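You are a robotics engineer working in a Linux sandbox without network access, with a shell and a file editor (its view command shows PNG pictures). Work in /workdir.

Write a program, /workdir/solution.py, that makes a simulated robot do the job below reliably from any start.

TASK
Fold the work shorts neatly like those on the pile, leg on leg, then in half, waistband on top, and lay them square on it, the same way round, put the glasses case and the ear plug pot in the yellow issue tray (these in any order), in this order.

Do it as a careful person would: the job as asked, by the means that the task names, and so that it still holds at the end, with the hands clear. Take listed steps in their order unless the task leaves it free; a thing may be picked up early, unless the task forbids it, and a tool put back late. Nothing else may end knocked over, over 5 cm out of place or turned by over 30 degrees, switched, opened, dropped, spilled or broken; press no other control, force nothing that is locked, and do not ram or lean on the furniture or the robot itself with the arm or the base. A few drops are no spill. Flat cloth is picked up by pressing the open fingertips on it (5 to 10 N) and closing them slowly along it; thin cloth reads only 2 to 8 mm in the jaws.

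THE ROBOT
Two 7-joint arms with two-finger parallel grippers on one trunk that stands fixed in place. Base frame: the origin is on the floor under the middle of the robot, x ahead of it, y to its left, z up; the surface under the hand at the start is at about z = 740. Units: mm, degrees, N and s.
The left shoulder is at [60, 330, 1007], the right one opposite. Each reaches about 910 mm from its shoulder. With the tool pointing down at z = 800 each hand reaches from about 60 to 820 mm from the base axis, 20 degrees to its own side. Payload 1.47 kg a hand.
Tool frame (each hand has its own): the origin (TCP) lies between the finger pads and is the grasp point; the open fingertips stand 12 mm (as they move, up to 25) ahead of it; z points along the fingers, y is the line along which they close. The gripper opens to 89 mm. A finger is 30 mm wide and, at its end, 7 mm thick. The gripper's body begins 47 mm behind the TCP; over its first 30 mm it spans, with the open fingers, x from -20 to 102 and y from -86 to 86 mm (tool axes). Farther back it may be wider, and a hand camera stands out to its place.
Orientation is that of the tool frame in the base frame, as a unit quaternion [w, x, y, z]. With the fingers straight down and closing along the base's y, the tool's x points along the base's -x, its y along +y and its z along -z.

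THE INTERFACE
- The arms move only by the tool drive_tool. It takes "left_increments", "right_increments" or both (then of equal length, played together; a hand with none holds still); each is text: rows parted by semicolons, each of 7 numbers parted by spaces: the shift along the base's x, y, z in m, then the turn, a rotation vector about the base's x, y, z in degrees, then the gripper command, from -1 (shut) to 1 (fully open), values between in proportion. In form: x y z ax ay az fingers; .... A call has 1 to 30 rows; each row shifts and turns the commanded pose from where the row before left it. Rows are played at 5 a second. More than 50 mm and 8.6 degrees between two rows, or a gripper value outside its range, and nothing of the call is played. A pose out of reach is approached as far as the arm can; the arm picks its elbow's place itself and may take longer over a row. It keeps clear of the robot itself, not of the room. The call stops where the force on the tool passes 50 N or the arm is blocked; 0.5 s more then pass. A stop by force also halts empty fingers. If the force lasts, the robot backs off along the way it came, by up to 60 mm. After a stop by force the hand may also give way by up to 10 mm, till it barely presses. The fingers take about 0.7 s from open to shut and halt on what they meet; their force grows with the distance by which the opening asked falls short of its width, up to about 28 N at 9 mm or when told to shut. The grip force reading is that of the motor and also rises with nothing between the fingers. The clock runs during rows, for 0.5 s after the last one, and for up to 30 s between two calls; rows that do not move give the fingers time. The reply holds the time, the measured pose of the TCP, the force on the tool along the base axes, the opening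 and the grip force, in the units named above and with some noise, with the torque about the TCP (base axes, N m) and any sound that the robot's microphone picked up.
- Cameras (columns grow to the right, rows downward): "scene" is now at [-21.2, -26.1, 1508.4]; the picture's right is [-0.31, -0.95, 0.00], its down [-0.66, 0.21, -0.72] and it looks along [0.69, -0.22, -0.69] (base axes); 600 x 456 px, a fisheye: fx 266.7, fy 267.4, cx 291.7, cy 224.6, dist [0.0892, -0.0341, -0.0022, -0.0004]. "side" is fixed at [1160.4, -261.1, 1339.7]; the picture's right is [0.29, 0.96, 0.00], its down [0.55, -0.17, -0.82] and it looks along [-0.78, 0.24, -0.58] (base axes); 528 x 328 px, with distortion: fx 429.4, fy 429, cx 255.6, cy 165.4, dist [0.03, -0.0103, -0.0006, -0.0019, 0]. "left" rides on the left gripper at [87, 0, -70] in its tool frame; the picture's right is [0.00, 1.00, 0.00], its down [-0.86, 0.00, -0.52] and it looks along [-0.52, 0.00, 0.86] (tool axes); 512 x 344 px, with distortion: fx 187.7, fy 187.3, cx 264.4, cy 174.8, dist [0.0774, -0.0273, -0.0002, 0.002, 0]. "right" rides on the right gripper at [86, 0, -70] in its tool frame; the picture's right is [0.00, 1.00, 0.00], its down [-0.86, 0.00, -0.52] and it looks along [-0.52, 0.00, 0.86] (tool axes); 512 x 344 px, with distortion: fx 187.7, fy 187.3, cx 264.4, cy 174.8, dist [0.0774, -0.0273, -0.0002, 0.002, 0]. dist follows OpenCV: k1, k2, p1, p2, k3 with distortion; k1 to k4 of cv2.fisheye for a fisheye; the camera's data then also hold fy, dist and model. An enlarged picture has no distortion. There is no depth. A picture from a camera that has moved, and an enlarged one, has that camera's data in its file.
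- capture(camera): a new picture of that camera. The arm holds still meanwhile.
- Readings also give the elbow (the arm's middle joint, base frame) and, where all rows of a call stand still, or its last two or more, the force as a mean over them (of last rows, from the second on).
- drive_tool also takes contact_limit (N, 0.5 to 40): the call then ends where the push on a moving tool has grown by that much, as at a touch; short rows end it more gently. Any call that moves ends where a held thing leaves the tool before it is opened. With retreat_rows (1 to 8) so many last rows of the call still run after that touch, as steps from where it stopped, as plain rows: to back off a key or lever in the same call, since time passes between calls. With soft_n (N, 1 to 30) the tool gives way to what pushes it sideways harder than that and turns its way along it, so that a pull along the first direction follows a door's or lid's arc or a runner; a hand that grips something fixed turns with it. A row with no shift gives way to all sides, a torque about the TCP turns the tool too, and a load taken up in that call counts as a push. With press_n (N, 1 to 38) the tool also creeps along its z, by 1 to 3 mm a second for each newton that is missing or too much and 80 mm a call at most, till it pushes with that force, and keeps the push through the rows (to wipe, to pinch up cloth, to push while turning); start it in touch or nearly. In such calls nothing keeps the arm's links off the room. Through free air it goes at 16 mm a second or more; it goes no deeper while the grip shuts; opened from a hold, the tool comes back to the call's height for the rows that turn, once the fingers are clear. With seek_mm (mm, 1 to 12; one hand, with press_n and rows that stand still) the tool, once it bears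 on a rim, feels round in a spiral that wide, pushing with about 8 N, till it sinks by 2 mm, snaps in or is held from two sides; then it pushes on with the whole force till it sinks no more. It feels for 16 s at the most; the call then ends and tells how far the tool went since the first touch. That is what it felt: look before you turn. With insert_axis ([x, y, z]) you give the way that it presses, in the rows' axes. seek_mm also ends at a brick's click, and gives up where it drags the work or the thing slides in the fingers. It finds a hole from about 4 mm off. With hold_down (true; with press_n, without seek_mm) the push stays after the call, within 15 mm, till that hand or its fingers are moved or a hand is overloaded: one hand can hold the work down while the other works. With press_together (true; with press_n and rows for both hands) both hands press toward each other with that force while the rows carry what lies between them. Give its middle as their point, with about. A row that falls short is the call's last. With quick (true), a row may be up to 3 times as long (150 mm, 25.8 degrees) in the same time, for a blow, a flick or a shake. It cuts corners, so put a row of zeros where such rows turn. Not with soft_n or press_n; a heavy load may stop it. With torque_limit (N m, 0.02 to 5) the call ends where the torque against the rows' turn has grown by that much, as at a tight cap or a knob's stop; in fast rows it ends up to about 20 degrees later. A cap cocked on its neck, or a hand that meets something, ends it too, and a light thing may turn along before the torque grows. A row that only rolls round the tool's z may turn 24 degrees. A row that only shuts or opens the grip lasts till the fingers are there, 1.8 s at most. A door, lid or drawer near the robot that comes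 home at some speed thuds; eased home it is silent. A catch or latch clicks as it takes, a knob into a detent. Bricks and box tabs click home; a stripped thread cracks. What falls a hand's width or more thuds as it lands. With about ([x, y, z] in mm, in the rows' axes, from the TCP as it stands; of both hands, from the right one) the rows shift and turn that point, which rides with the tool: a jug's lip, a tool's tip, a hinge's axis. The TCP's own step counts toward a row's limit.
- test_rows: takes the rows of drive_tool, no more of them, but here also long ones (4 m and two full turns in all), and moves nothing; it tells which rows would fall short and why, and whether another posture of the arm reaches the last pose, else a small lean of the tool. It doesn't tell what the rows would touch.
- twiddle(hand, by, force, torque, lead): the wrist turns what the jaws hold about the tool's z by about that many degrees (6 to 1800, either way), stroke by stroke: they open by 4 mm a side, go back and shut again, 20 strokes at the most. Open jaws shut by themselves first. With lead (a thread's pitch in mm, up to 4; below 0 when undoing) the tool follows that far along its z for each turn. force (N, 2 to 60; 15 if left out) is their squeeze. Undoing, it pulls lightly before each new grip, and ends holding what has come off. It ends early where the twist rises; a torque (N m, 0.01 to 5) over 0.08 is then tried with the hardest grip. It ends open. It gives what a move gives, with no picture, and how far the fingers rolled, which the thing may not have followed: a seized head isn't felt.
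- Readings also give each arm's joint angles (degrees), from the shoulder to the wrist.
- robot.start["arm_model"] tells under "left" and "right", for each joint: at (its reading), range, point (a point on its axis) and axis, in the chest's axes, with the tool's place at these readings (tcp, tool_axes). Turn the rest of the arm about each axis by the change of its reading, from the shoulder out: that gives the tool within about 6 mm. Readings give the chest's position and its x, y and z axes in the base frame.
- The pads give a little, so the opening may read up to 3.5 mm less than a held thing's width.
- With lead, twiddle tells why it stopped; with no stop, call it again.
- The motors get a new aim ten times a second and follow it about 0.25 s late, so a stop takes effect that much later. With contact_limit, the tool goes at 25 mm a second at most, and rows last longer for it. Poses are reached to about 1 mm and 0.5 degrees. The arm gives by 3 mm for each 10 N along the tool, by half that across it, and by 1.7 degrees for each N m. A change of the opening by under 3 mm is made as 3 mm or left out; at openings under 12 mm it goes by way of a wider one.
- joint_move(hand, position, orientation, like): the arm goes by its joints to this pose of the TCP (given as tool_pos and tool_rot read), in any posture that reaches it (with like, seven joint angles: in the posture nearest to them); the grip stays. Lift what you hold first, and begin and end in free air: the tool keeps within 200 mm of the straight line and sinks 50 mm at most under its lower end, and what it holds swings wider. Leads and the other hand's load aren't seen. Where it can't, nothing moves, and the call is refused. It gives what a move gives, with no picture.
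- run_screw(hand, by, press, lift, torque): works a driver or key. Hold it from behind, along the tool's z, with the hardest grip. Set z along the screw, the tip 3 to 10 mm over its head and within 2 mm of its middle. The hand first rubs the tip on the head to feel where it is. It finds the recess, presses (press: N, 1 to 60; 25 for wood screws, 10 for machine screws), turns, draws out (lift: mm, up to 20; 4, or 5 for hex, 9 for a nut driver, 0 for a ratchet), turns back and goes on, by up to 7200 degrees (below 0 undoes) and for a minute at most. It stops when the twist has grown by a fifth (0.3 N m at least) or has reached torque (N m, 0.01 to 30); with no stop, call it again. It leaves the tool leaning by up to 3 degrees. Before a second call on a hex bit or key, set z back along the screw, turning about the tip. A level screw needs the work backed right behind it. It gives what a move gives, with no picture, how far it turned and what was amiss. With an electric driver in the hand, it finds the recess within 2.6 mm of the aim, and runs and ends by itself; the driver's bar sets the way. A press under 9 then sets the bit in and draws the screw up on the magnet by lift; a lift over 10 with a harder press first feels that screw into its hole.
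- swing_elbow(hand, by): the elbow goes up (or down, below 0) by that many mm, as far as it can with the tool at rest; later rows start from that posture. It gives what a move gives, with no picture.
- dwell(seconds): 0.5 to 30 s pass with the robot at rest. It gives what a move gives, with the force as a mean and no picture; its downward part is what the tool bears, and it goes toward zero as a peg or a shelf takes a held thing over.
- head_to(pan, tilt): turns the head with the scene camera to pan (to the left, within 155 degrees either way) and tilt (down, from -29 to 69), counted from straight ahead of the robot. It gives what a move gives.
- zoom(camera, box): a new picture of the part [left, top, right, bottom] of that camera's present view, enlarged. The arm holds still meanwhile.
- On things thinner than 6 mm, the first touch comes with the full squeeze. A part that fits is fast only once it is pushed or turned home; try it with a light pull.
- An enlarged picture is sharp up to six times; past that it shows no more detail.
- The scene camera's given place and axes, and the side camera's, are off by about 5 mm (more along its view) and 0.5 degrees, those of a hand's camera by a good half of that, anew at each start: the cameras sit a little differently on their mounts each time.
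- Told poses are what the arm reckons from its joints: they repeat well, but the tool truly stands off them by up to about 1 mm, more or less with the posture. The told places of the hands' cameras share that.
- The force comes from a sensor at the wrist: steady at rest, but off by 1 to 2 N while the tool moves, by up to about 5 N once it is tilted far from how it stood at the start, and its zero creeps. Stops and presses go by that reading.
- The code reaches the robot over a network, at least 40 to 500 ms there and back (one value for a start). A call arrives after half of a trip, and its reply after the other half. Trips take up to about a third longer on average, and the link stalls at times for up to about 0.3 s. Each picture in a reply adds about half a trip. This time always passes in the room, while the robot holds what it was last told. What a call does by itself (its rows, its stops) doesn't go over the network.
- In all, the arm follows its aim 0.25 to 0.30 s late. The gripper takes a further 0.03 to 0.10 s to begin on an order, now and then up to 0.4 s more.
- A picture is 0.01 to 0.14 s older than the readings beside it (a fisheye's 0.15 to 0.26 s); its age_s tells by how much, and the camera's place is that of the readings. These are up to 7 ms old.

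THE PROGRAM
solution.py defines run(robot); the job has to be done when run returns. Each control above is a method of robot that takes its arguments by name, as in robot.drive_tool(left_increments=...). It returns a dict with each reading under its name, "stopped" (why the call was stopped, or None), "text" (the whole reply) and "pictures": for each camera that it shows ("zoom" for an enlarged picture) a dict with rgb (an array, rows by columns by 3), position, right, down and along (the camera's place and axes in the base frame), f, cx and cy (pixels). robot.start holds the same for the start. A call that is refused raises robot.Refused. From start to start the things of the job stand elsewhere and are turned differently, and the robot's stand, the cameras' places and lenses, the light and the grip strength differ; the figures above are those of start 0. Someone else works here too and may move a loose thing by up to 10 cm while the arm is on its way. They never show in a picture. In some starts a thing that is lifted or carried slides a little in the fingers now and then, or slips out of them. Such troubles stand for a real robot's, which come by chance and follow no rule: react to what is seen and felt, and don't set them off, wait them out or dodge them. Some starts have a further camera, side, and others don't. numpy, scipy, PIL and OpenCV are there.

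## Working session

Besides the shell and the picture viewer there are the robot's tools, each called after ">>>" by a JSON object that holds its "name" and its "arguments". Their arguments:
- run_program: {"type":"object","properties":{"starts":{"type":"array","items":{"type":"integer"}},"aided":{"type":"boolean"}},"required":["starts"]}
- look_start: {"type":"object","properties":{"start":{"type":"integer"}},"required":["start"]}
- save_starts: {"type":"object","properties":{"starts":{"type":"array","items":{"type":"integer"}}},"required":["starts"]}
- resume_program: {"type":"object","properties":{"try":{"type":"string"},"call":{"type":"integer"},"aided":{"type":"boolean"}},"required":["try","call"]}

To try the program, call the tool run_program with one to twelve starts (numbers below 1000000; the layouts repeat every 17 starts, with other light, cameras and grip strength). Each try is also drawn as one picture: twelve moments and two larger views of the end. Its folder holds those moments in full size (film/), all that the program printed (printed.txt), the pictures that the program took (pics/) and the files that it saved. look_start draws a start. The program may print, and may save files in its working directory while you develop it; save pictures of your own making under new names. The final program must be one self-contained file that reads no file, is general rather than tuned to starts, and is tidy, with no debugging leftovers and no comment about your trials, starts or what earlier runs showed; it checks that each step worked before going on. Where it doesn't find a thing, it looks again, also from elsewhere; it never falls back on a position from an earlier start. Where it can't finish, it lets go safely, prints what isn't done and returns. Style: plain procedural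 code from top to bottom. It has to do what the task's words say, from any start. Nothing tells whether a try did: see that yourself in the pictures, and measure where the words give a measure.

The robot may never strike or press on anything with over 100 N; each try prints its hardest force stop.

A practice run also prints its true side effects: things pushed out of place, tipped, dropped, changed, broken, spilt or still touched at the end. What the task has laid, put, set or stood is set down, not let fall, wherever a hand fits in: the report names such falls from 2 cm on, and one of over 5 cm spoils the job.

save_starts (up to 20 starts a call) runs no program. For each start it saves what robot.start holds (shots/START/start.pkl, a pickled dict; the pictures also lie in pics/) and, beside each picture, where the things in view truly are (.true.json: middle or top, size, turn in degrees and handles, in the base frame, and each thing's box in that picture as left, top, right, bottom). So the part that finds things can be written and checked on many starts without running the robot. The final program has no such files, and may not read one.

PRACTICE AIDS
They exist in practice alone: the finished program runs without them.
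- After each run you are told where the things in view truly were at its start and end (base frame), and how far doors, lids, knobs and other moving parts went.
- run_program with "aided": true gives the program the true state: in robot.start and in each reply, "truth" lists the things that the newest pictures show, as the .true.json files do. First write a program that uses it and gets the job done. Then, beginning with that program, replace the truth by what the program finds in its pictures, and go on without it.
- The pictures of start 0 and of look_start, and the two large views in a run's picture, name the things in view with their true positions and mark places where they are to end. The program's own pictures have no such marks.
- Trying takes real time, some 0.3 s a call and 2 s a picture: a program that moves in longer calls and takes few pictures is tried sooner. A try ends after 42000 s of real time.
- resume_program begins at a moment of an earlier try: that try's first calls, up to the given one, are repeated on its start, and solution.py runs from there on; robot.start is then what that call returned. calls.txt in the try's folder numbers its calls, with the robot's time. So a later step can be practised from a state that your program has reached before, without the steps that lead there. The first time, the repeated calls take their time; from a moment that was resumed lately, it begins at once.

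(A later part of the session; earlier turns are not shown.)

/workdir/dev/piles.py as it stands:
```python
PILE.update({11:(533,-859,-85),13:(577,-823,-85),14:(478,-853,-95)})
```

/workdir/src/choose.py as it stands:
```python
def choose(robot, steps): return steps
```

```bash
cd /workdir && sed -n 430,860p solution.py
```

```text
PARK = {L: (np.array([250.0, 620.0, 1000.0]), orientation(235)),
        R: (np.array([200.0, -850.0, 1000.0]), orientation(105))}
HEAD_TURNS = ((-25, 52), (0, 58), (-45, 48))
# The legs narrow as they are drawn together; a cross fold this far off square gives the packet its width back.
SKEW = 4.5
# Drawn by its near right corner, the packet trails like a cart: its heading when square, its length on bench and pile.
TOW_HEADING = 229.0
TOW_LENGTHS = (223.0, 155.0)


def find_shorts(robot):
    for hand in (R, L):
        opening[hand] = OPEN
        travel(robot, hand, PARK[hand])
    for pan, tilt in HEAD_TURNS:
        keep(robot.head_to(pan=pan, tilt=tilt))
        picture = snap(robot, "scene")
        shorts = read_shorts(picture)
        if shorts is not None:
            return shorts
    raise Failed("can't find the shorts lying spread out")


def calibrate(robot, hand, point, yaw):
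    """Find how the hand's camera sits, with the fingertips seen against the cloth."""
    travel(robot, hand, view(hand, at(point, TABLE), 230, yaw))
    set_fingers(robot, [hand], OPEN)
    error = camera_error(snap(robot, hand), *pose(hand))
    if error is not None:
        camera_shift[hand] = error


def find_pile(robot, hem, angle, length):
    """The height of the pile's top, and what read_folded tells of it."""
    def beside_shorts(picture):
        for points in patches(picture, TABLE + 20, "blue", 40000):
            if axes(angle)[1] @ (points.mean(0) - hem) < -0.8 * length and box(points)[1] < 400:
                return points.mean(0)

    guess = hem + np.array([0.45, -1.05]) * length @ axes(angle)
    travel(robot, R, view(R, at(guess, TABLE), 450, 160))
    middle = look(robot, R, at(guess, TABLE), 450, 160, beside_shorts, "the pile")
    opening[R] = 0
    spot = middle + [-60, 50]
    follow(robot, {R: [aim(R, at(spot, TABLE + 170), 150), aim(R, at(spot, TABLE + 110), 150)]})
    if not touch(robot, R, 110):
        raise Failed("can't feel the top of the pile")
    lean = np.linalg.norm(pose(R)[1].apply([0, 0, 1])[:2])
    top = tip(R)[2] - 12 * lean
    follow(robot, {R: [shifted(R, 0, 0, 40)]})
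    return top, *look(robot, R, at(middle, top), 400, 160, lambda p: read_folded(p, top, middle), "the pile's edges")


def take_hem(robot, hem, angle):
    """Draw the legs together, pinch up both inner hem corners with the left hand, and lift them a little."""
    ahead, left = axes(angle)
    yaw = 180 + angle
    hem, slit = look(robot, L, at(hem + 50 * ahead, TABLE), 250, yaw - 72,
                     lambda p: read_hem(p, hem, angle), "the gap between the legs")
    spot = hem + 28 * ahead
    pinch(robot, {L: (spot, yaw)}, OPEN, to=np.clip(OPEN - slit - 6, 10, 60))
    for _ in range(3):
        for rise in (8, 4):
            drive(robot, {L: [[0, 0, rise, 0, 0, 0, opening[L]]]})
        pinch(robot, {L: (spot, yaw)}, 82, hover=0)
        if gap(L) < 2.5:
            continue
        follow(robot, {L: [aim(L, at(spot, TABLE + 100), yaw)]}, 20)
        u, v = axes(angle) @ (np.vstack([spot] + patches(snap(robot, L), TABLE + 5, "blue", 8000)) - spot).T
        across = v[(u < 0) & (u > -120) & (abs(v) < 330)]
        lopsided = across.max(initial=0) + across.min(initial=0)
        if abs(lopsided) < 38:
            follow(robot, {L: [aim(L, at(spot, TABLE + 100), yaw, -30 * left)]})
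            return
        follow(robot, {L: [aim(L, at(spot, TABLE + 14), yaw)]}, 20)
        set_fingers(robot, [L], 82, 4)
        spot = spot + 25 * np.sign(lopsided) * left
    raise Failed("can't pinch up both legs at the hem")


def take_waist(robot, waist, angle):
    """Pinch up the middle of the waistband with the right hand."""
    travel(robot, R, view(R, at(waist - 40 * way(angle), TABLE), 280, 180 + angle))
    for _ in range(3):
        waist, angle = look(robot, R, at(waist - 40 * way(angle), TABLE), 280, 180 + angle,
                            lambda p: read_waist(p, waist, angle), "the waistband")
        pinch(robot, {R: (waist - 26 * way(angle), 180 + angle)}, 45)
        if gap(R) > 2.5:
            return
    raise Failed("can't pinch up the waistband")


def lay_leg_on_leg(robot, span, place):
    """Lift the middle line till the legs hang on each other, and lay them down to the left, the hem's grip at place."""
    def line(hem, angle, heights, leans):
        side = way(angle - 90)
        return (aim(L, at(hem, TABLE + heights[0]), 180 + angle, leans[0] * side),
                aim(R, at(hem + span * way(angle), TABLE + heights[1]), 180 + angle, leans[1] * side))

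    def both(poses, step):
        follow(robot, dict(zip((L, R), zip(*poses))), step)

    angles = np.linspace(-25, 0, 9)
    strides = [41 * way(90 + a) for a in (angles[1:] + angles[:-1]) / 2]
    hems = place - np.cumsum([np.zeros(2)] + strides[::-1], 0)[::-1]
    hems[:, 0] -= hems[0, 0] - place[0]
    heights = zip((264, 238, 217, 192, 162, 127, 90, 52, 16), (217, 197, 180, 160, 135, 106, 76, 45, 16))
    leans = zip((50, 45, 40, 35, 30, 30, 30, 30, 30), (0, 0, 0, 0, 5, 10, 15, 20, 25))
    descent = [line(*station) for station in zip(hems, angles, heights, leans)]

    start, angle = tip(L)[:2], heading(tip(R) - tip(L))
    both([line(start, angle, (90, 90), (30, 0)),
          line((start + hems[0]) / 2 + [0, 30], (angle - 25) / 2, (250, 215), (42, 0)),
          line(hems[0], -25, (284, 237), (50, 0))], 28)
    both(descent + [line(place + [0, 8], 0, (16, 16), (30, 25))], 22)
    opening.update({L: 28, R: 28})
    ways_out = {L: [(0, 35, 12), (0, 60, 90), (0, 70, 200)], R: [(-10, 30, 12), (-40, 30, 90), (-120, 0, 200)]}
    follow(robot, {hand: way_out(hand, *shifts) for hand, shifts in ways_out.items()}, 22)


def take_cross_line(robot, near, length, reach):
    """Check the first fold, and pinch both ends of the line that lies that reach short of the waistband."""
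    def piece(picture):
        found = read_folded(picture, TABLE + 12, near)
        return found and (*found, cloth_at(picture, TABLE + 10, near))

    opening.update({L: OPEN, R: OPEN})
    travel(robot, L, aim(L, [470, 250, 1000], 230))
    travel(robot, R, view(R, at(near, TABLE), 430, 110))
    corner, angle, long, wide, points = look(robot, R, at(near, TABLE), 430, 110, piece, "the folded legs")
    if abs(long - length) > 45 or not 0.54 * length < wide < 0.72 * length:
        raise Failed("the legs don't lie on each other")
    angle -= SKEW
    u, v = axes(angle) @ (points - corner).T
    right, left = np.percentile(v[abs(u + reach) < 25], [1, 99])
    ends = {L: corner + np.array([-reach, left - 26]) @ axes(angle),
            R: corner + np.array([-reach, right + 28]) @ axes(angle)}
    yaws = {L: 270 + angle, R: 90 + angle}
    follow(robot, {hand: [aim(hand, at(ends[hand], TABLE + 160), yaws[hand])] for hand in (L, R)})
    for mm in (80, OPEN, OPEN):
        pinch(robot, {hand: (ends[hand], yaws[hand]) for hand in (L, R)}, mm, 9)
        follow(robot, {hand: [aim(hand, at(ends[hand], TABLE + 70), yaws[hand])] for hand in (L, R)}, 20)
        beneath = np.all(abs((GRID - ends[R]) @ axes(angle).T + [0, 9]) < [40, 4], axis=2)
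        covered = colour_map(snap(robot, R), TABLE + 2, "blue")[beneath].mean()
        if min(gap(L), gap(R)) > 4 and covered < 0.88:
            return
        follow(robot, {hand: [aim(hand, at(ends[hand], TABLE + 14), yaws[hand])] for hand in (L, R)}, 20)
        set_fingers(robot, (L, R), OPEN, 4)
    raise Failed("can't pinch up both legs across the middle")


def lay_in_half(robot, x_end):
    """Lift the cross line, and lay it down toward the robot so that the waist comes to lie on the legs."""
    span = np.linalg.norm((tip(L) - tip(R))[:2])
    middle, angle = (tip(L) + tip(R))[:2] / 2, heading(tip(L) - tip(R)) - 90

    def both(stations, step):
        paths = {hand: [aim(hand, at(np.array([x, middle[1]]) + side * span / 2 * way(a + 90), TABLE + z),
                            180 + 90 * side + a, lean * way(a)) for x, z, a, lean in stations]
                 for hand, side in ((L, 1), (R, -1))}
        follow(robot, paths, step)

    both([(middle[0] + 60, 200, angle / 2, 5), (x_end + 270, 255, 0, 15)], 25)
    heights = (228, 205, 182, 155, 122, 86, 50, 20)
    both([(x_end + 270 * (7 - i) / 8, z, 0, 20) for i, z in enumerate(heights)], 20)
    opening[L] = 34
    follow(robot, {L: way_out(L, (-45, 5, 10), (-60, 30, 90), (-20, 60, 200))}, 20)


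def tow_path(hitch, goal, turn, pile):
    """Poses for the right hand that take the held corner to goal, so that the packet comes round by that turn."""
    top, corner, angle = pile[:3]
    first, end = hitch - 215 * way(TOW_HEADING), TOW_HEADING + turn
    for _ in range(6):
        last = goal - 255 * way(end)
        distance, off = np.linalg.norm(last - first), heading(last - first) % 360 + 5
        curve = CubicHermiteSpline([0, 1], [first, last], [distance * way(off), 0.8 * distance * way(end)])
        points = [first + 215 * way(a) for a in np.linspace(TOW_HEADING, off, 5)[:-1]]
        points += [curve(s) + 215 * way(heading(curve(s, 1))) for s in np.linspace(0, 1, 16)] + [goal]
        course, poses = TOW_HEADING, []
        for before, point in zip(points, points[1:]):
            onto = axes(angle)[1] @ (corner - point)
            fade = np.exp(-np.linalg.norm(point - before) / np.interp(onto, [0, 150], TOW_LENGTHS))
            pull = heading(point - before) % 360
            course = pull + 2 * np.degrees(np.arctan(np.tan(np.radians(course - pull) / 2) * fade))
            z = np.interp(onto, [-160, -40, 90, 190], [TABLE + 25, top + 33, top + 33, top + 20])
            poses.append(aim(R, at(point, z), 90 + course - TOW_HEADING, 20 * way(course - TOW_HEADING)))
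        end += TOW_HEADING + turn - course
    return poses


def tow_onto_pile(robot, pile):
    """Draw the packet by the corner that the right hand holds onto the pile, and let go."""
    top, pile_corner, pile_angle, pile_long, pile_wide = pile
    hitch = tip(R)[:2]
    near = hitch + [110, 110]

    def packet(picture):
        found = read_folded(picture, TABLE + 20, near)
        return found and (*found, cloth_at(picture, TABLE + 20, near))

    opening[L] = OPEN
    travel(robot, L, view(L, at(near, TABLE), 380, 135))
    corner, angle, long, wide, points = look(robot, L, at(near, TABLE), 380, 135, packet, "the packet")
    bounds = np.percentile((points - hitch) @ axes(0.7 * angle).T, [0.2, 99.8], axis=0)
    middle = pile_corner - np.array([pile_long, pile_wide + 12]) / 2 @ axes(pile_angle)
    goal = middle - bounds.mean(0) @ axes(pile_angle)
    follow(robot, {R: tow_path(hitch, goal, pile_angle - 0.7 * angle, pile)}, 20)
    opening[R] = 34
    back = -way(pile_angle)
    follow(robot, {R: way_out(R, at(45 * back, 10), at(60 * back, 90))}, 20)
    travel(robot, L, aim(L, [470, 200, 1050], 170))
    points = look(robot, R, at(middle, top), 400, 160, lambda p: cloth_at(p, top + 8, middle), "the pile")
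    bounds = np.percentile((points - pile_corner) @ axes(pile_angle).T, [0.2, 99.8], axis=0)
    if np.abs(bounds + [[pile_long, pile_wide], [0, 0]]).max() > 33:
        raise Failed("the packet doesn't lie square on the pile")


def fold_shorts(robot):
    hem, angle, length = find_shorts(robot)
    calibrate(robot, R, hem + np.array([0.8, -0.1]) * length @ axes(angle), 180 + angle)
    travel(robot, R, PARK[R])
    calibrate(robot, L, hem + np.array([0.65, 0.15]) * length @ axes(angle), 160 + angle)
    take_hem(robot, hem, angle)
    take_waist(robot, hem + length * way(angle), angle)
    span = np.linalg.norm(tip(R) - tip(L)) + 4
    place = np.array([max(hem[0] - 10, 300), min(hem[1] + 255, -40)])
    lay_leg_on_leg(robot, span, place)
    pile = find_pile(robot, hem, angle, length)
    take_cross_line(robot, place + [span / 2, -110], span + 54, pile[3] - 3)
    lay_in_half(robot, 520)
    tow_onto_pile(robot, pile)
    travel(robot, R, PARK[R])
# ---------------------------------------------------------------- the small things

# kind: name, height, the colours it is sought by, and the bounds of its length and width in a picture
THINGS = {"tray": ("the yellow tray", 40, ["yellow"], (182, 265), (130, 185)),
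          "pot": ("the ear plug pot", 33, ["warm", "deep orange", "orange", "orange and grey"], (24, 58), (22, 55)),
          "case": ("the glasses case", 30, ["dark grey"], (110, 185), (35, 85))}
TRAY_WALL = 14.0

last_seen = {}


def read_thing(picture, kind):
    """Middle, length, width and direction of the thing, or None."""
    _, height, colours, lengths, widths = THINGS[kind]
    for colour in colours:
        for points in patches(picture, TABLE + height, colour, 400):
            middle, long, wide, angle = box(points)
            solid = len(points) * CELL ** 2 > 0.6 * long * wide
            if lengths[0] < long < lengths[1] and widths[0] < wide < widths[1] and (solid or kind == "tray"):
                return middle, long, wide, angle


def note_things(picture, wanted):
    """Note all things that the picture shows; return the wanted one, if it is among them."""
    found = {kind: thing for kind in THINGS if (thing := read_thing(picture, kind))}
    last_seen.update(found)
    return found.get(wanted)


def from_above(robot, kind, point):
    name, height = THINGS[kind][:2]
    yaw = 180 + np.clip(heading(point - SHOULDER[L][:2]), -45, 45)
    return look(robot, L, at(point, TABLE + height), 280, yaw, lambda p: note_things(p, kind), name)


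def locate(robot, kind):
    """Measure the thing with the left camera. Where it isn't near its last place, look round with the head first."""
    if kind in last_seen:
        try:
            return from_above(robot, kind, last_seen[kind][0])
        except Failed:
            pass
    travel(robot, L, PARK[L])
    for pan, tilt in ((10, 58), (35, 52), (-15, 52)):
        keep(robot.head_to(pan=pan, tilt=tilt))
        if note_things(snap(robot, "scene"), kind):
            return from_above(robot, kind, last_seen[kind][0])
    return from_above(robot, kind, SHOULDER[L][:2] + [390, -130])


def outside(points, thing):
    """How far points lie outside the thing's outline; below 0 inside it."""
    middle, long, wide, angle = thing
    return np.max(abs((points - middle) @ axes(angle).T) - [long / 2, wide / 2], axis=-1)


def best_grip(kind, thing, tray, spread):
    """Room, point and yaw of the grip, across the case or any way round the pot, with most room for the fingers."""
    middle = thing[0]
    outward = 180 + heading(middle - SHOULDER[L][:2])
    yaws = [outward + wrap(thing[3] - outward, 180)] if kind == "case" else outward + np.arange(-90, 91, 10)
    others = [other for name, other in last_seen.items() if name not in (kind, "tray")]
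    grips = []
    for yaw in yaws:
        for aside in np.array([0, -1, 1]) * max(5, thing[2] / 2 - 20):
            point = middle + aside * way(yaw + 90)
            fingers = point + [[x, side * (spread / 2 + 10)] for x in (-15, 15) for side in (-1, 1)] @ axes(yaw)
            wall = outside(fingers, tray) if outside(middle, tray) > -7 else -TRAY_WALL - outside(fingers, tray)
            room = min(12, np.min([wall] + [outside(fingers, other) for other in others]))
            grips.append((room - 0.02 * abs(yaw - outward) - 0.3 * abs(aside), point, yaw))
    return max(grips, key=lambda grip: grip[0])


def push_clear(robot, case, tray, yaw):
    """Push a case that lies against the tray, or on its rim, along its length to where the fingers have room."""
    out = way(case[3]) * np.copysign(1, way(case[3]) @ (case[0] - tray[0]))
    start = case[0] - (case[1] / 2 + 20) * out
    free = outside(start + np.outer(np.arange(0, 90, 10), out), tray).min() > 10
    z = TABLE + (14 if free else THINGS["tray"][1] + 6)
    opening[L] = 0
    yaw = 180 + wrap(yaw - 90, 180)
    follow(robot, {L: [aim(L, at(start, TABLE + 130), yaw), aim(L, at(start, TABLE + 85), yaw)]})
    if not touch(robot, L, TABLE + 85 - z):
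        follow(robot, {L: [shifted(L, *85 * out, 0), shifted(L, *75 * out, 0)]}, 10)
    follow(robot, {L: [shifted(L, 0, 0, 90)]})


def pick(robot, kind, thing, point, yaw, spread):
    """Grip the thing with the left hand; tell whether the fingers got it."""
    opening[L] = OPEN
    follow(robot, {L: [aim(L, at(point, TABLE + 130), yaw), aim(L, at(point, TABLE + 75), yaw)]})
    again = read_thing(snap(robot, L), kind)
    if again is not None and abs(again[1] - thing[1]) < 12 and np.linalg.norm(again[0] - thing[0]) > 18:
        return False
    opening[L] = spread
    follow(robot, {L: [aim(L, at(point, TABLE + 55), yaw)] * 2})
    if not touch(robot, L, 50, 5) or tip(L)[2] < TABLE + 20:
        set_fingers(robot, [L], min(thing[2], 48) - 16, 4)
        if gap(L) > opening[L] + 3:
            return True
        set_fingers(robot, [L], spread)
    follow(robot, {L: [shifted(L, 0, 0, 80)]})
    return False


def carry(robot, point, yaw, z):
    """Take what the left hand holds to point at that height, and lower it till it stands; tell how far that was."""
    follow(robot, {L: [shifted(L, 0, 0, z - tip(L)[2]), aim(L, at(point, z), yaw)]}, 25)
    touch(robot, L, 85)
    return z - tip(L)[2]


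def berth(kind, tray):
    """Where the thing is to stand: the pot toward a corner of the tray, the case along the side away from the pot."""
    ahead, left = axes(tray[3])
    if kind == "pot":
        return tray[0] + 42 * ahead + 32 * left
    return tray[0] - np.copysign(20, left @ (last_seen["pot"][0] - tray[0])) * left


def put_in_tray(robot, kind):
    """Set the thing down in the tray. If it slips on the way, take it up again, also from within the tray."""
    released = inside = False
    for attempt, play in enumerate((22, 16, 20, 14, 18, 12, 28, 16, 20)):
        tray = locate(robot, "tray")
        try:
            thing = locate(robot, kind)
        except Failed:
            if released:  # it is nowhere on the bench, and doesn't stand out against the tray
                return
            raise
        spread = min(thing[2], 50) + play
        room, point, yaw = best_grip(kind, thing, tray, spread)
        inside = outside(thing[0], tray) < -20
        if inside and (released or room < -12):
            return
        released = False
        if attempt % 2 and kind == "case" and room < -6 and not inside:
            push_clear(robot, thing, tray, yaw)
            continue
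        if not pick(robot, kind, thing, point, yaw, spread):
            continue
        inside, z = False, tip(L)[2] + THINGS["tray"][1] + 18
        try:
            released = carry(robot, berth(kind, tray), yaw + wrap(tray[3] + 90 * (kind == "pot") - yaw, 180), z) > 40
            if not released:
                carry(robot, point, yaw, z)
        except Slipped:
            pass
        last_seen[kind] = (tip(L)[:2], *thing[1:])
        set_fingers(robot, [L], min(max(gap(L), thing[2]) + 10, OPEN), 2)
        follow(robot, {L: [pose(L), shifted(L, 0, 0, 90)]}, 20)
    if not (inside or released):
        raise Failed("can't get " + THINGS[kind][0] + " into the tray")


# ---------------------------------------------------------------- the job

def let_go(robot):
    """Set down whatever the hands hold, and take them up."""
    for hand in (L, R):
        try:
            if opening[hand] < gap(hand) - 1:
                for _ in range(3):
                    if touch(robot, hand, 120):
                        break
            set_fingers(robot, [hand], min(gap(hand) + 25, OPEN), 2)
            follow(robot, {hand: [shifted(hand, 0, 0, max(0, TABLE + 180 - tip(hand)[2]))]}, slack=200)
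        except (Failed, robot.Refused):
            continue


def run(robot):
    keep(robot.start)
    steps = [("the shorts, folded and laid on the pile", lambda: fold_shorts(robot)),
             ("the ear plug pot in the tray", lambda: put_in_tray(robot, "pot")),
             ("the glasses case in the tray", lambda: put_in_tray(robot, "case"))]
    for i, (_, step) in enumerate(steps):
        try:
            step()
        except (Failed, robot.Refused) as reason:
            let_go(robot)
            print("Stopped: %s. Not done: %s." % (reason, "; ".join(name for name, _ in steps[i:])))
            return
    print("Done: the shorts lie folded on the pile, and the pot and the case are in the tray.")
```

```bash
cd /workdir; ls runs | tail -30; ls dev; cat dev/final.py; cat build.sh
```

```text
022_start55
022_start58
022_start59
022_start60
022_start63
022_start67
023_start100
023_start101
023_start102
023_start103
023_start104
023_start105
023_start106
023_start107
023_start108
023_start109
023_start110
023_start111
024_start112
024_start113
024_start114
024_start115
024_start116
024_start117
024_start118
024_start119
024_start120
024_start121
024_start122
024_start123
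2_see_old.py
4_things_old.py
base.py
br.py
choose_drops.py
corners.py
cov.py
d1.py
d2.py
data.py
e1.py
e2.py
e3.py
e4.py
e5.py
e6.py
final.py
fp.py
hemtab.py
kin.py
lib.py
lid.py
m.py
masks.py
mock.py
mont.py
piles.py
reg.py
sol_018.py
sol_final_a.py
stages.py
sum.sh
sz.py
tc.py
td.py
tow.py
tt.py
tv.py
vis.py
wb.py
"""final.py NNN start ...: last right picture, top-down, with the true pile's rectangle (red) and +-25 mm (white)"""
import sys,os; sys.path.insert(0,'/workdir/dev')
from td import *
from scipy.spatial.transform import Rotation as Rot
PILE={15:(540,-757,-82),16:(469,-743,-90),0:(580,-823,-90),1:(460,-652,-86),2:(520,-724,-92),3:(554,-798,-88),5:(564,-814,-86),6:(504,-871,-96),7:(547,-837,-88),8:(511,-715,-82),9:(457,-777,-93)}
exec(open('/workdir/dev/piles.py').read()) if os.path.exists('/workdir/dev/piles.py') else None
A=np.array([[0,1,0],[-.856,0,-.516],[-.516,0,.856]])
def pose_of(p):
    Q=np.array([p['right'],p['down'],p['along']]).T@A; R=Rot.from_matrix(Q); return p['position']-R.apply([86,0,-70]),R
ims=[]
for s in sys.argv[2:]:
    fs=[f for f in sorted(glob.glob(f'/workdir/runs/{sys.argv[1]}_start{s}/pics/*right.png')) if '/000_' not in f]
    c=loadpic(fs[0]); e=ns['camera_error'](c,*pose_of(c)); e=np.zeros(3) if e is None else e
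    def get(f): p=loadpic(f); p['position']=p['position']+pose_of(p)[1].apply(e); return p
    p=get(fs[-1]); before=get(fs[-4]) ; k=int(s)%17
    cand=[ns['read_folded'](q,772.,np.array(p['position'][:2])) for q in [get(f) for f in fs[1:-1]] if np.linalg.norm(q['position']-p['position'])<25]
    seen=cand[-1] if cand else None
    if k in PILE: x,y,a=PILE[k]; a+=90; corner=np.array([x,y])+np.array([132,151])@ns['axes'](a)
    else: corner,a=seen[:2]
    im,px=top(p,784.,corner,a,(45,-315,45,-355),1.0)
    cv2.rectangle(im,px(7,7.5),px(-271,-309.5),(0,0,255),1); cv2.rectangle(im,px(32,32.5),px(-296,-334.5),(255,255,255),1); cv2.rectangle(im,px(-18,-17.5),px(-246,-284.5),(255,255,255),1)
    cv2.putText(im,s,(3,12),0,.5,(0,0,0),1); ims.append(im)
    pts=ns['cloth_at'](p,780.,corner+[-130,-150]); b=np.percentile((pts-corner)@ns['axes'](a).T,[.2,99.8],axis=0)
    print(s,'off the nominal edges (+ = outward): far %+.0f left %+.0f near %+.0f right %+.0f'%(b[1,0]-7,b[1,1]-7.5,-271-b[0,0],-309.5-b[0,1]), '' if seen is None else 'seen corner err %s ang %.1f'%(np.round(seen[0]-corner),seen[1]-a))
while len(ims)%4: ims.append(ims[0]*0)
cv2.imwrite('/workdir/pics/a.png',np.vstack([np.hstack(ims[i:i+4]) for i in range(0,len(ims),4)]))
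#!/bin/bash
# build.sh dev|final
cd /workdir
if [ "$1" = final ]; then cat src/1_move.py src/2_see.py src/3_shorts.py src/4_things.py | grep -v '# dev$' > solution.py
else cat src/1_move.py src/2_see.py src/3_shorts.py src/4_things.py src/dev.py src/choose.py > solution.py; fi
python3 -m py_compile solution.py && wc -l solution.py
```

```bash
cd /workdir && d=$(ls -d runs/*023*103* runs/023*/*103* 2>/dev/null | head -1); echo $d; ls $d; tail -25 $d/calls.txt | cut -c1-260
```

```text
runs/023_start103
calls.txt
film
film.png
pics
printed.txt
solution.py
90 218.2 s drive_tool
91 218.5 s capture
92 220.2 s drive_tool
93 220.6 s capture
94 223.2 s drive_tool
95 223.6 s capture
96 227.7 s drive_tool
97 228.0 s capture
98 229.6 s drive_tool
99 232.8 s drive_tool
100 235.2 s drive_tool
101 238.9 s drive_tool
102 242.4 s drive_tool
103 243.7 s drive_tool
104 245.8 s drive_tool
105 248.0 s drive_tool
106 249.0 s drive_tool
107 250.1 s drive_tool
108 251.2 s drive_tool
109 251.6 s capture
110 253.1 s drive_tool
111 254.2 s drive_tool
112 255.3 s drive_tool
113 256.4 s drive_tool
114 256.8 s capture
```

```bash
cd /workdir && cat runs/023_start103/printed.txt | tail; ls runs/023_start103/pics | tail -40; python3 dev/final.py 023 100 101 102 103 104 105 106 107 108 109 110 111; cp pics/a.png pics/f023.png; python3 dev/final.py 024 112 113 114 115 116 117 118 119 120 121 122 123; cp pics/a.png pics/f024.png; cat dev/kin.py | head -80; cat dev/mock.py
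```

```text
Done: the shorts lie folded on the pile, and the pot and the case are in the tray.
016_left.json
016_left.png
032_left.json
032_left.png
037_right.json
037_right.png
053_right.json
053_right.png
060_right.json
060_right.png
065_right.json
065_right.png
076_right.json
076_right.png
084_left.json
084_left.png
092_right.json
092_right.png
096_scene.json
096_scene.png
098_left.json
098_left.png
100_left.json
100_left.png
102_left.json
102_left.png
113_left.json
113_left.png
115_left.json
115_left.png
117_left.json
117_left.png
120_left.json
120_left.png
122_left.json
122_left.png
136_left.json
136_left.png
141_left.json
141_left.png
100 off the nominal edges (+ = outward): far +3 left -3 near -2 right -3 seen corner err [ 4. -0.] ang -0.3
101 off the nominal edges (+ = outward): far +4 left -4 near +2 right -16 seen corner err [0. 2.] ang -0.0
102 off the nominal edges (+ = outward): far -3 left +2 near +1 right -6 seen corner err [ 3. -0.] ang -0.0
103 off the nominal edges (+ = outward): far -3 left +9 near +0 right -14 seen corner err [1. 2.] ang 0.3
104 off the nominal edges (+ = outward): far -5 left +7 near +3 right -8 seen corner err [0. 1.] ang -0.5
105 off the nominal edges (+ = outward): far -7 left +8 near +5 right -20 seen corner err [2. 1.] ang -1.1
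106 off the nominal edges (+ = outward): far -3 left +3 near +6 right -14 seen corner err [0. 0.] ang 0.0
107 off the nominal edges (+ = outward): far +1 left -2 near +2 right -12 seen corner err [ 3. -0.] ang -0.6
108 off the nominal edges (+ = outward): far -4 left +5 near +3 right -7 seen corner err [0. 3.] ang 0.3
109 off the nominal edges (+ = outward): far +5 left +5 near +7 right -9 seen corner err [1. 2.] ang 0.4
110 off the nominal edges (+ = outward): far -5 left +4 near +4 right -9 seen corner err [ 3. -0.] ang -0.4
111 off the nominal edges (+ = outward): far -0 left +7 near -2 right -8 seen corner err [1. 3.] ang 0.6
112 off the nominal edges (+ = outward): far +14 left -11 near -3 right -3 seen corner err [0. 0.] ang 0.0
113 off the nominal edges (+ = outward): far +6 left -9 near -1 right -11 seen corner err [ 5. -1.] ang -0.4
114 off the nominal edges (+ = outward): far +4 left -11 near +3 right -2 seen corner err [0. 0.] ang 0.0
115 off the nominal edges (+ = outward): far -5 left +6 near +2 right -8 seen corner err [1. 0.] ang -0.4
116 off the nominal edges (+ = outward): far +10 left -6 near -3 right -11 seen corner err [ 5. -0.] ang -0.5
117 off the nominal edges (+ = outward): far +1 left +9 near -3 right -12 seen corner err [3. 3.] ang 0.1
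118 off the nominal edges (+ = outward): far -4 left +8 near +2 right -14 seen corner err [0. 4.] ang -0.0
119 off the nominal edges (+ = outward): far -1 left -6 near +3 right -10 seen corner err [ 2. -0.] ang -0.0
120 off the nominal edges (+ = outward): far +3 left +2 near -4 right -13 seen corner err [1. 4.] ang 0.6
121 off the nominal edges (+ = outward): far +3 left -5 near +1 right -16 seen corner err [2. 1.] ang -0.5
122 off the nominal edges (+ = outward): far -1 left +4 near -2 right -13 seen corner err [3. 0.] ang -0.3
123 off the nominal edges (+ = outward): far -3 left +6 near +5 right -12 seen corner err [0. 0.] ang 0.0
import numpy as np,pickle
from scipy.spatial.transform import Rotation as Rot
from scipy.optimize import least_squares
st=pickle.load(open('/workdir/shots/0/start.pkl','rb'));AM=st['arm_model']
def fk(h,q):
    m=AM[h];R=np.eye(3);t=np.array([0,0,1007.]);pts=[]
    for a,p,d in zip(m['axis'],m['point'],np.radians(np.array(q)-m['at'])):
        p=np.array(p);pts.append(R@p+t);r=Rot.from_rotvec(np.array(a)*d).as_matrix()
        t=t+R@(p-r@p);R=R@r
    return R@m['tcp']+t,R@np.array(m['tool_axes']).T,np.array(pts)
DOWN = Rot.from_quat([0, 1, 0, 0])
def ori(yaw=0, lean=0, toward=0):
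    t = np.radians(toward)
    return Rot.from_rotvec(np.radians(lean) * np.array([np.sin(t), -np.cos(t), 0])) * Rot.from_euler("z", yaw, degrees=True) * DOWN
def ik(h,P,Q,q0=None):
    m=AM[h];lo,hi=np.array(m['range']).T
    if q0 is None:
        az=np.degrees(np.arctan2(P[1]-m['point'][0][1],P[0]-60));q0=np.array([az*(1 if h=='right' else -1),-20,0,90,0,70,0.])
    def f(q):
        p,R,_=fk(h,q);return np.r_[p-P,200*(Rot.from_matrix(R)*Q.inv()).as_rotvec(),0.003*(q-q0)*[.1,.1,1,.1,1,.1,.1]]
    r=least_squares(f,np.clip(q0,lo+4,hi-4),bounds=(lo+3,hi-3))
    return r.x,np.linalg.norm(r.fun[:6])
if __name__=='__main__':
    np.set_printoptions(precision=0,suppress=True,linewidth=150)
    for h in ('left','right'):
        p,R,pts=fk(h,[0]*7);print(h,p,R.round(2).tolist());print(pts)
    for h,P,Q in [('right',[500,-330,1000],ori(180)),('left',[500,330,1000],ori(180)),('right',[500,-330,765],ori(180)),('right',[760,-330,765],ori(180))]+[('right',[865,-355,765],ori(180,l)) for l in (15,25,35,45)]+[('right',[865,-70,765],ori(180,l)) for l in (35,45,55)]+[('left',[410,-355,765],ori(180,l)) for l in (25,35,45,55)]:
        q,e=ik(h,np.array(P),Q);print(h,P,q,round(e,1),fk(h,q)[2][[3,4]].ravel())
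# crude stand-in robot: catches python errors only. Renders a flat top-down world whose cloth jumps between stages.
import sys,os,numpy as np,cv2,runpy,traceback
from scipy.spatial.transform import Rotation as Rot
sys.path.insert(0,'/workdir/dev'); from lib import load
st=load(int(sys.argv[1]) if len(sys.argv)>1 else 12); O=np.array([400,-355.])
class Refused(Exception): pass
half=np.array([[480,0],[480,-195],[435,-195],[200,-285],[0,-317],[0,-34],[185,-5],[185,0]],float)
full=np.vstack([half,half[::-1]*[1,-1]])
pack=np.array([[0,0],[0,-190],[-45,-190],[-50,-300],[-270,-280],[-270,0]],float)
def rz(a): a=np.radians(a); return np.array([[np.cos(a),np.sin(a)],[-np.sin(a),np.cos(a)]])
class Robot:
    Refused=Refused
    def __init__(s):
        s.start=st; st['truth']=[dict(name='ear plug pot',centre=[389,11,756])]; s.S={k:v for k,v in st.items() if k not in('pictures','text','truth')}; s.things={'pot':[389,11,0],'case':[476,131,56]}; s.held=None; s.packet=None
    def pose(s,h): w,x,y,z=s.S[h+'_tool_rot']; return np.array(s.S[h+'_tool_pos'],float),Rot.from_quat([x,y,z,w])
    def set(s,h,P,Q): x,y,z,w=Q.as_quat(); s.S[h+'_tool_pos']=list(P); s.S[h+'_tool_rot']=[w,x,y,z]
    def reply(s,stopped=None): s.S['t']+=1; return dict(s.S,stopped=stopped,text='',pictures={})
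    def stack(s): return [f.name for f in traceback.extract_stack()]
    def drive_tool(s,**kw):
        stop=None; stk=s.stack()
        for h in('left','right'):
            if h+'_increments' not in kw: continue
            rows=np.array([[float(v) for v in r.split()] for r in kw[h+'_increments'].split(';')]); assert len(rows)<=30 and rows.shape[1]==7
            assert np.linalg.norm(rows[:,:3],axis=1).max()<=.05 and np.linalg.norm(rows[:,3:6],axis=1).max()<=8.6 and abs(rows[:,6]).max()<=1.00001
            P,Q=s.pose(h)
            for r in rows:
                P=P+r[:3]*1000; Q=Rot.from_rotvec(np.radians(r[3:6]))*Q; t=P+Q.apply([0,0,25])
                if 'contact_limit' in kw and t[2]<(776 if t[1]<-700 else 749): stop='touch'; break
            s.set(h,P,Q); g=(rows[-1,6]+1)*44.4
            if 'press_n' in kw or s.S[h+'_finger_gap']==6: g=max(g,6)
            if 'put_in_tray' in stk and h=='left':
                for k,w in(('pot',38),('case',48)):
                    if g<w and (s.held==k or np.hypot(*(t[:2]-s.things[k][:2]))<15): s.held=k; g=w; s.things[k][:2]=t[:2]; break
                else: s.held=None
            s.S[h+'_finger_gap']=g
            if h=='right' and g==6 and ('lay_in_half' in stk or 'tow_onto_pile' in stk): s.packet=t[:2]+[240,250]
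        return s.reply(stop)
    def joint_move(s,hand,position,orientation,like): w,x,y,z=orientation; s.set(hand,position,Rot.from_quat([x,y,z,w])); return s.reply()
    def head_to(s,pan,tilt): return s.reply()
    def test_rows(s,**kw): return dict(text='',stopped=None,pictures={})
    def swing_elbow(s,hand,by): return s.reply()
    def dwell(s,seconds): return s.reply()
    def capture(s,camera):
        p=dict(st['pictures'][camera]); W=np.zeros((1400,2400,3),'uint8'); W[:]=(95,155,115)
        def poly(P,c): cv2.fillPoly(W,[np.rint((np.array(P)+[0,1400])[:,::-1]).astype('i')],c)
        def rect(c,a,l,w,col): poly(np.array([[l,w],[l,-w],[-l,-w],[-l,w]])/2@rz(a)+c,col)
        stk=s.stack(); B=(72,85,125)
        poly(pack@rz(-9)+[767,-735],B)
        if s.packet is not None: poly(pack+s.packet,B)
        elif 'take_cross_line' in stk and s.S['right_finger_gap']==6: pass
        elif 'take_cross_line' in stk: poly(half+[360,-75],B)
        elif 'take_hem' in stk and s.S['left_finger_gap']==6: poly(full*[1,.6]+O,B)
        elif 'find_pile' in stk: poly(half+[360,-75],B)
        else: poly(full+O,B)
        rect([690,65],0,220,165,(230,200,80)); rect(s.things['pot'][:2],0,36,36,(220,135,70)); rect(s.things['case'][:2],0 if s.things['case'][0]>600 else 56,140,48,(60,60,60))
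        if camera in('left','right'):
            P,Q=s.pose(camera); p['position']=P+Q.apply([86.3,0,-70]); p['right'],p['down'],p['along']=Q.apply([[0,1,0],[-.856,0,-.516],[-.516,0,.856]])
        p.pop('dist'); p.pop('model',None); h,w=p['rgb'].shape[:2]; u,v=np.meshgrid(np.arange(w),np.arange(h))
        d=p['along']+(u-p['cx'])[...,None]/p['f']*p['right']+(v-p['cy'])[...,None]/p['fy']*p['down']
        X=p['position']+d*((750-p['position'][2])/np.minimum(d[...,2:],-1e-3))
        p['rgb']=cv2.remap(W,(X[...,1]+1400).astype('f'),X[...,0].astype('f'),cv2.INTER_LINEAR)
        return dict(stopped=None,text='',pictures={camera:p})
os.makedirs('/tmp/mock',exist_ok=True); os.chdir('/tmp/mock'); open('log.txt','w').close()
runpy.run_path('/workdir/solution.py')['run'](Robot())
```

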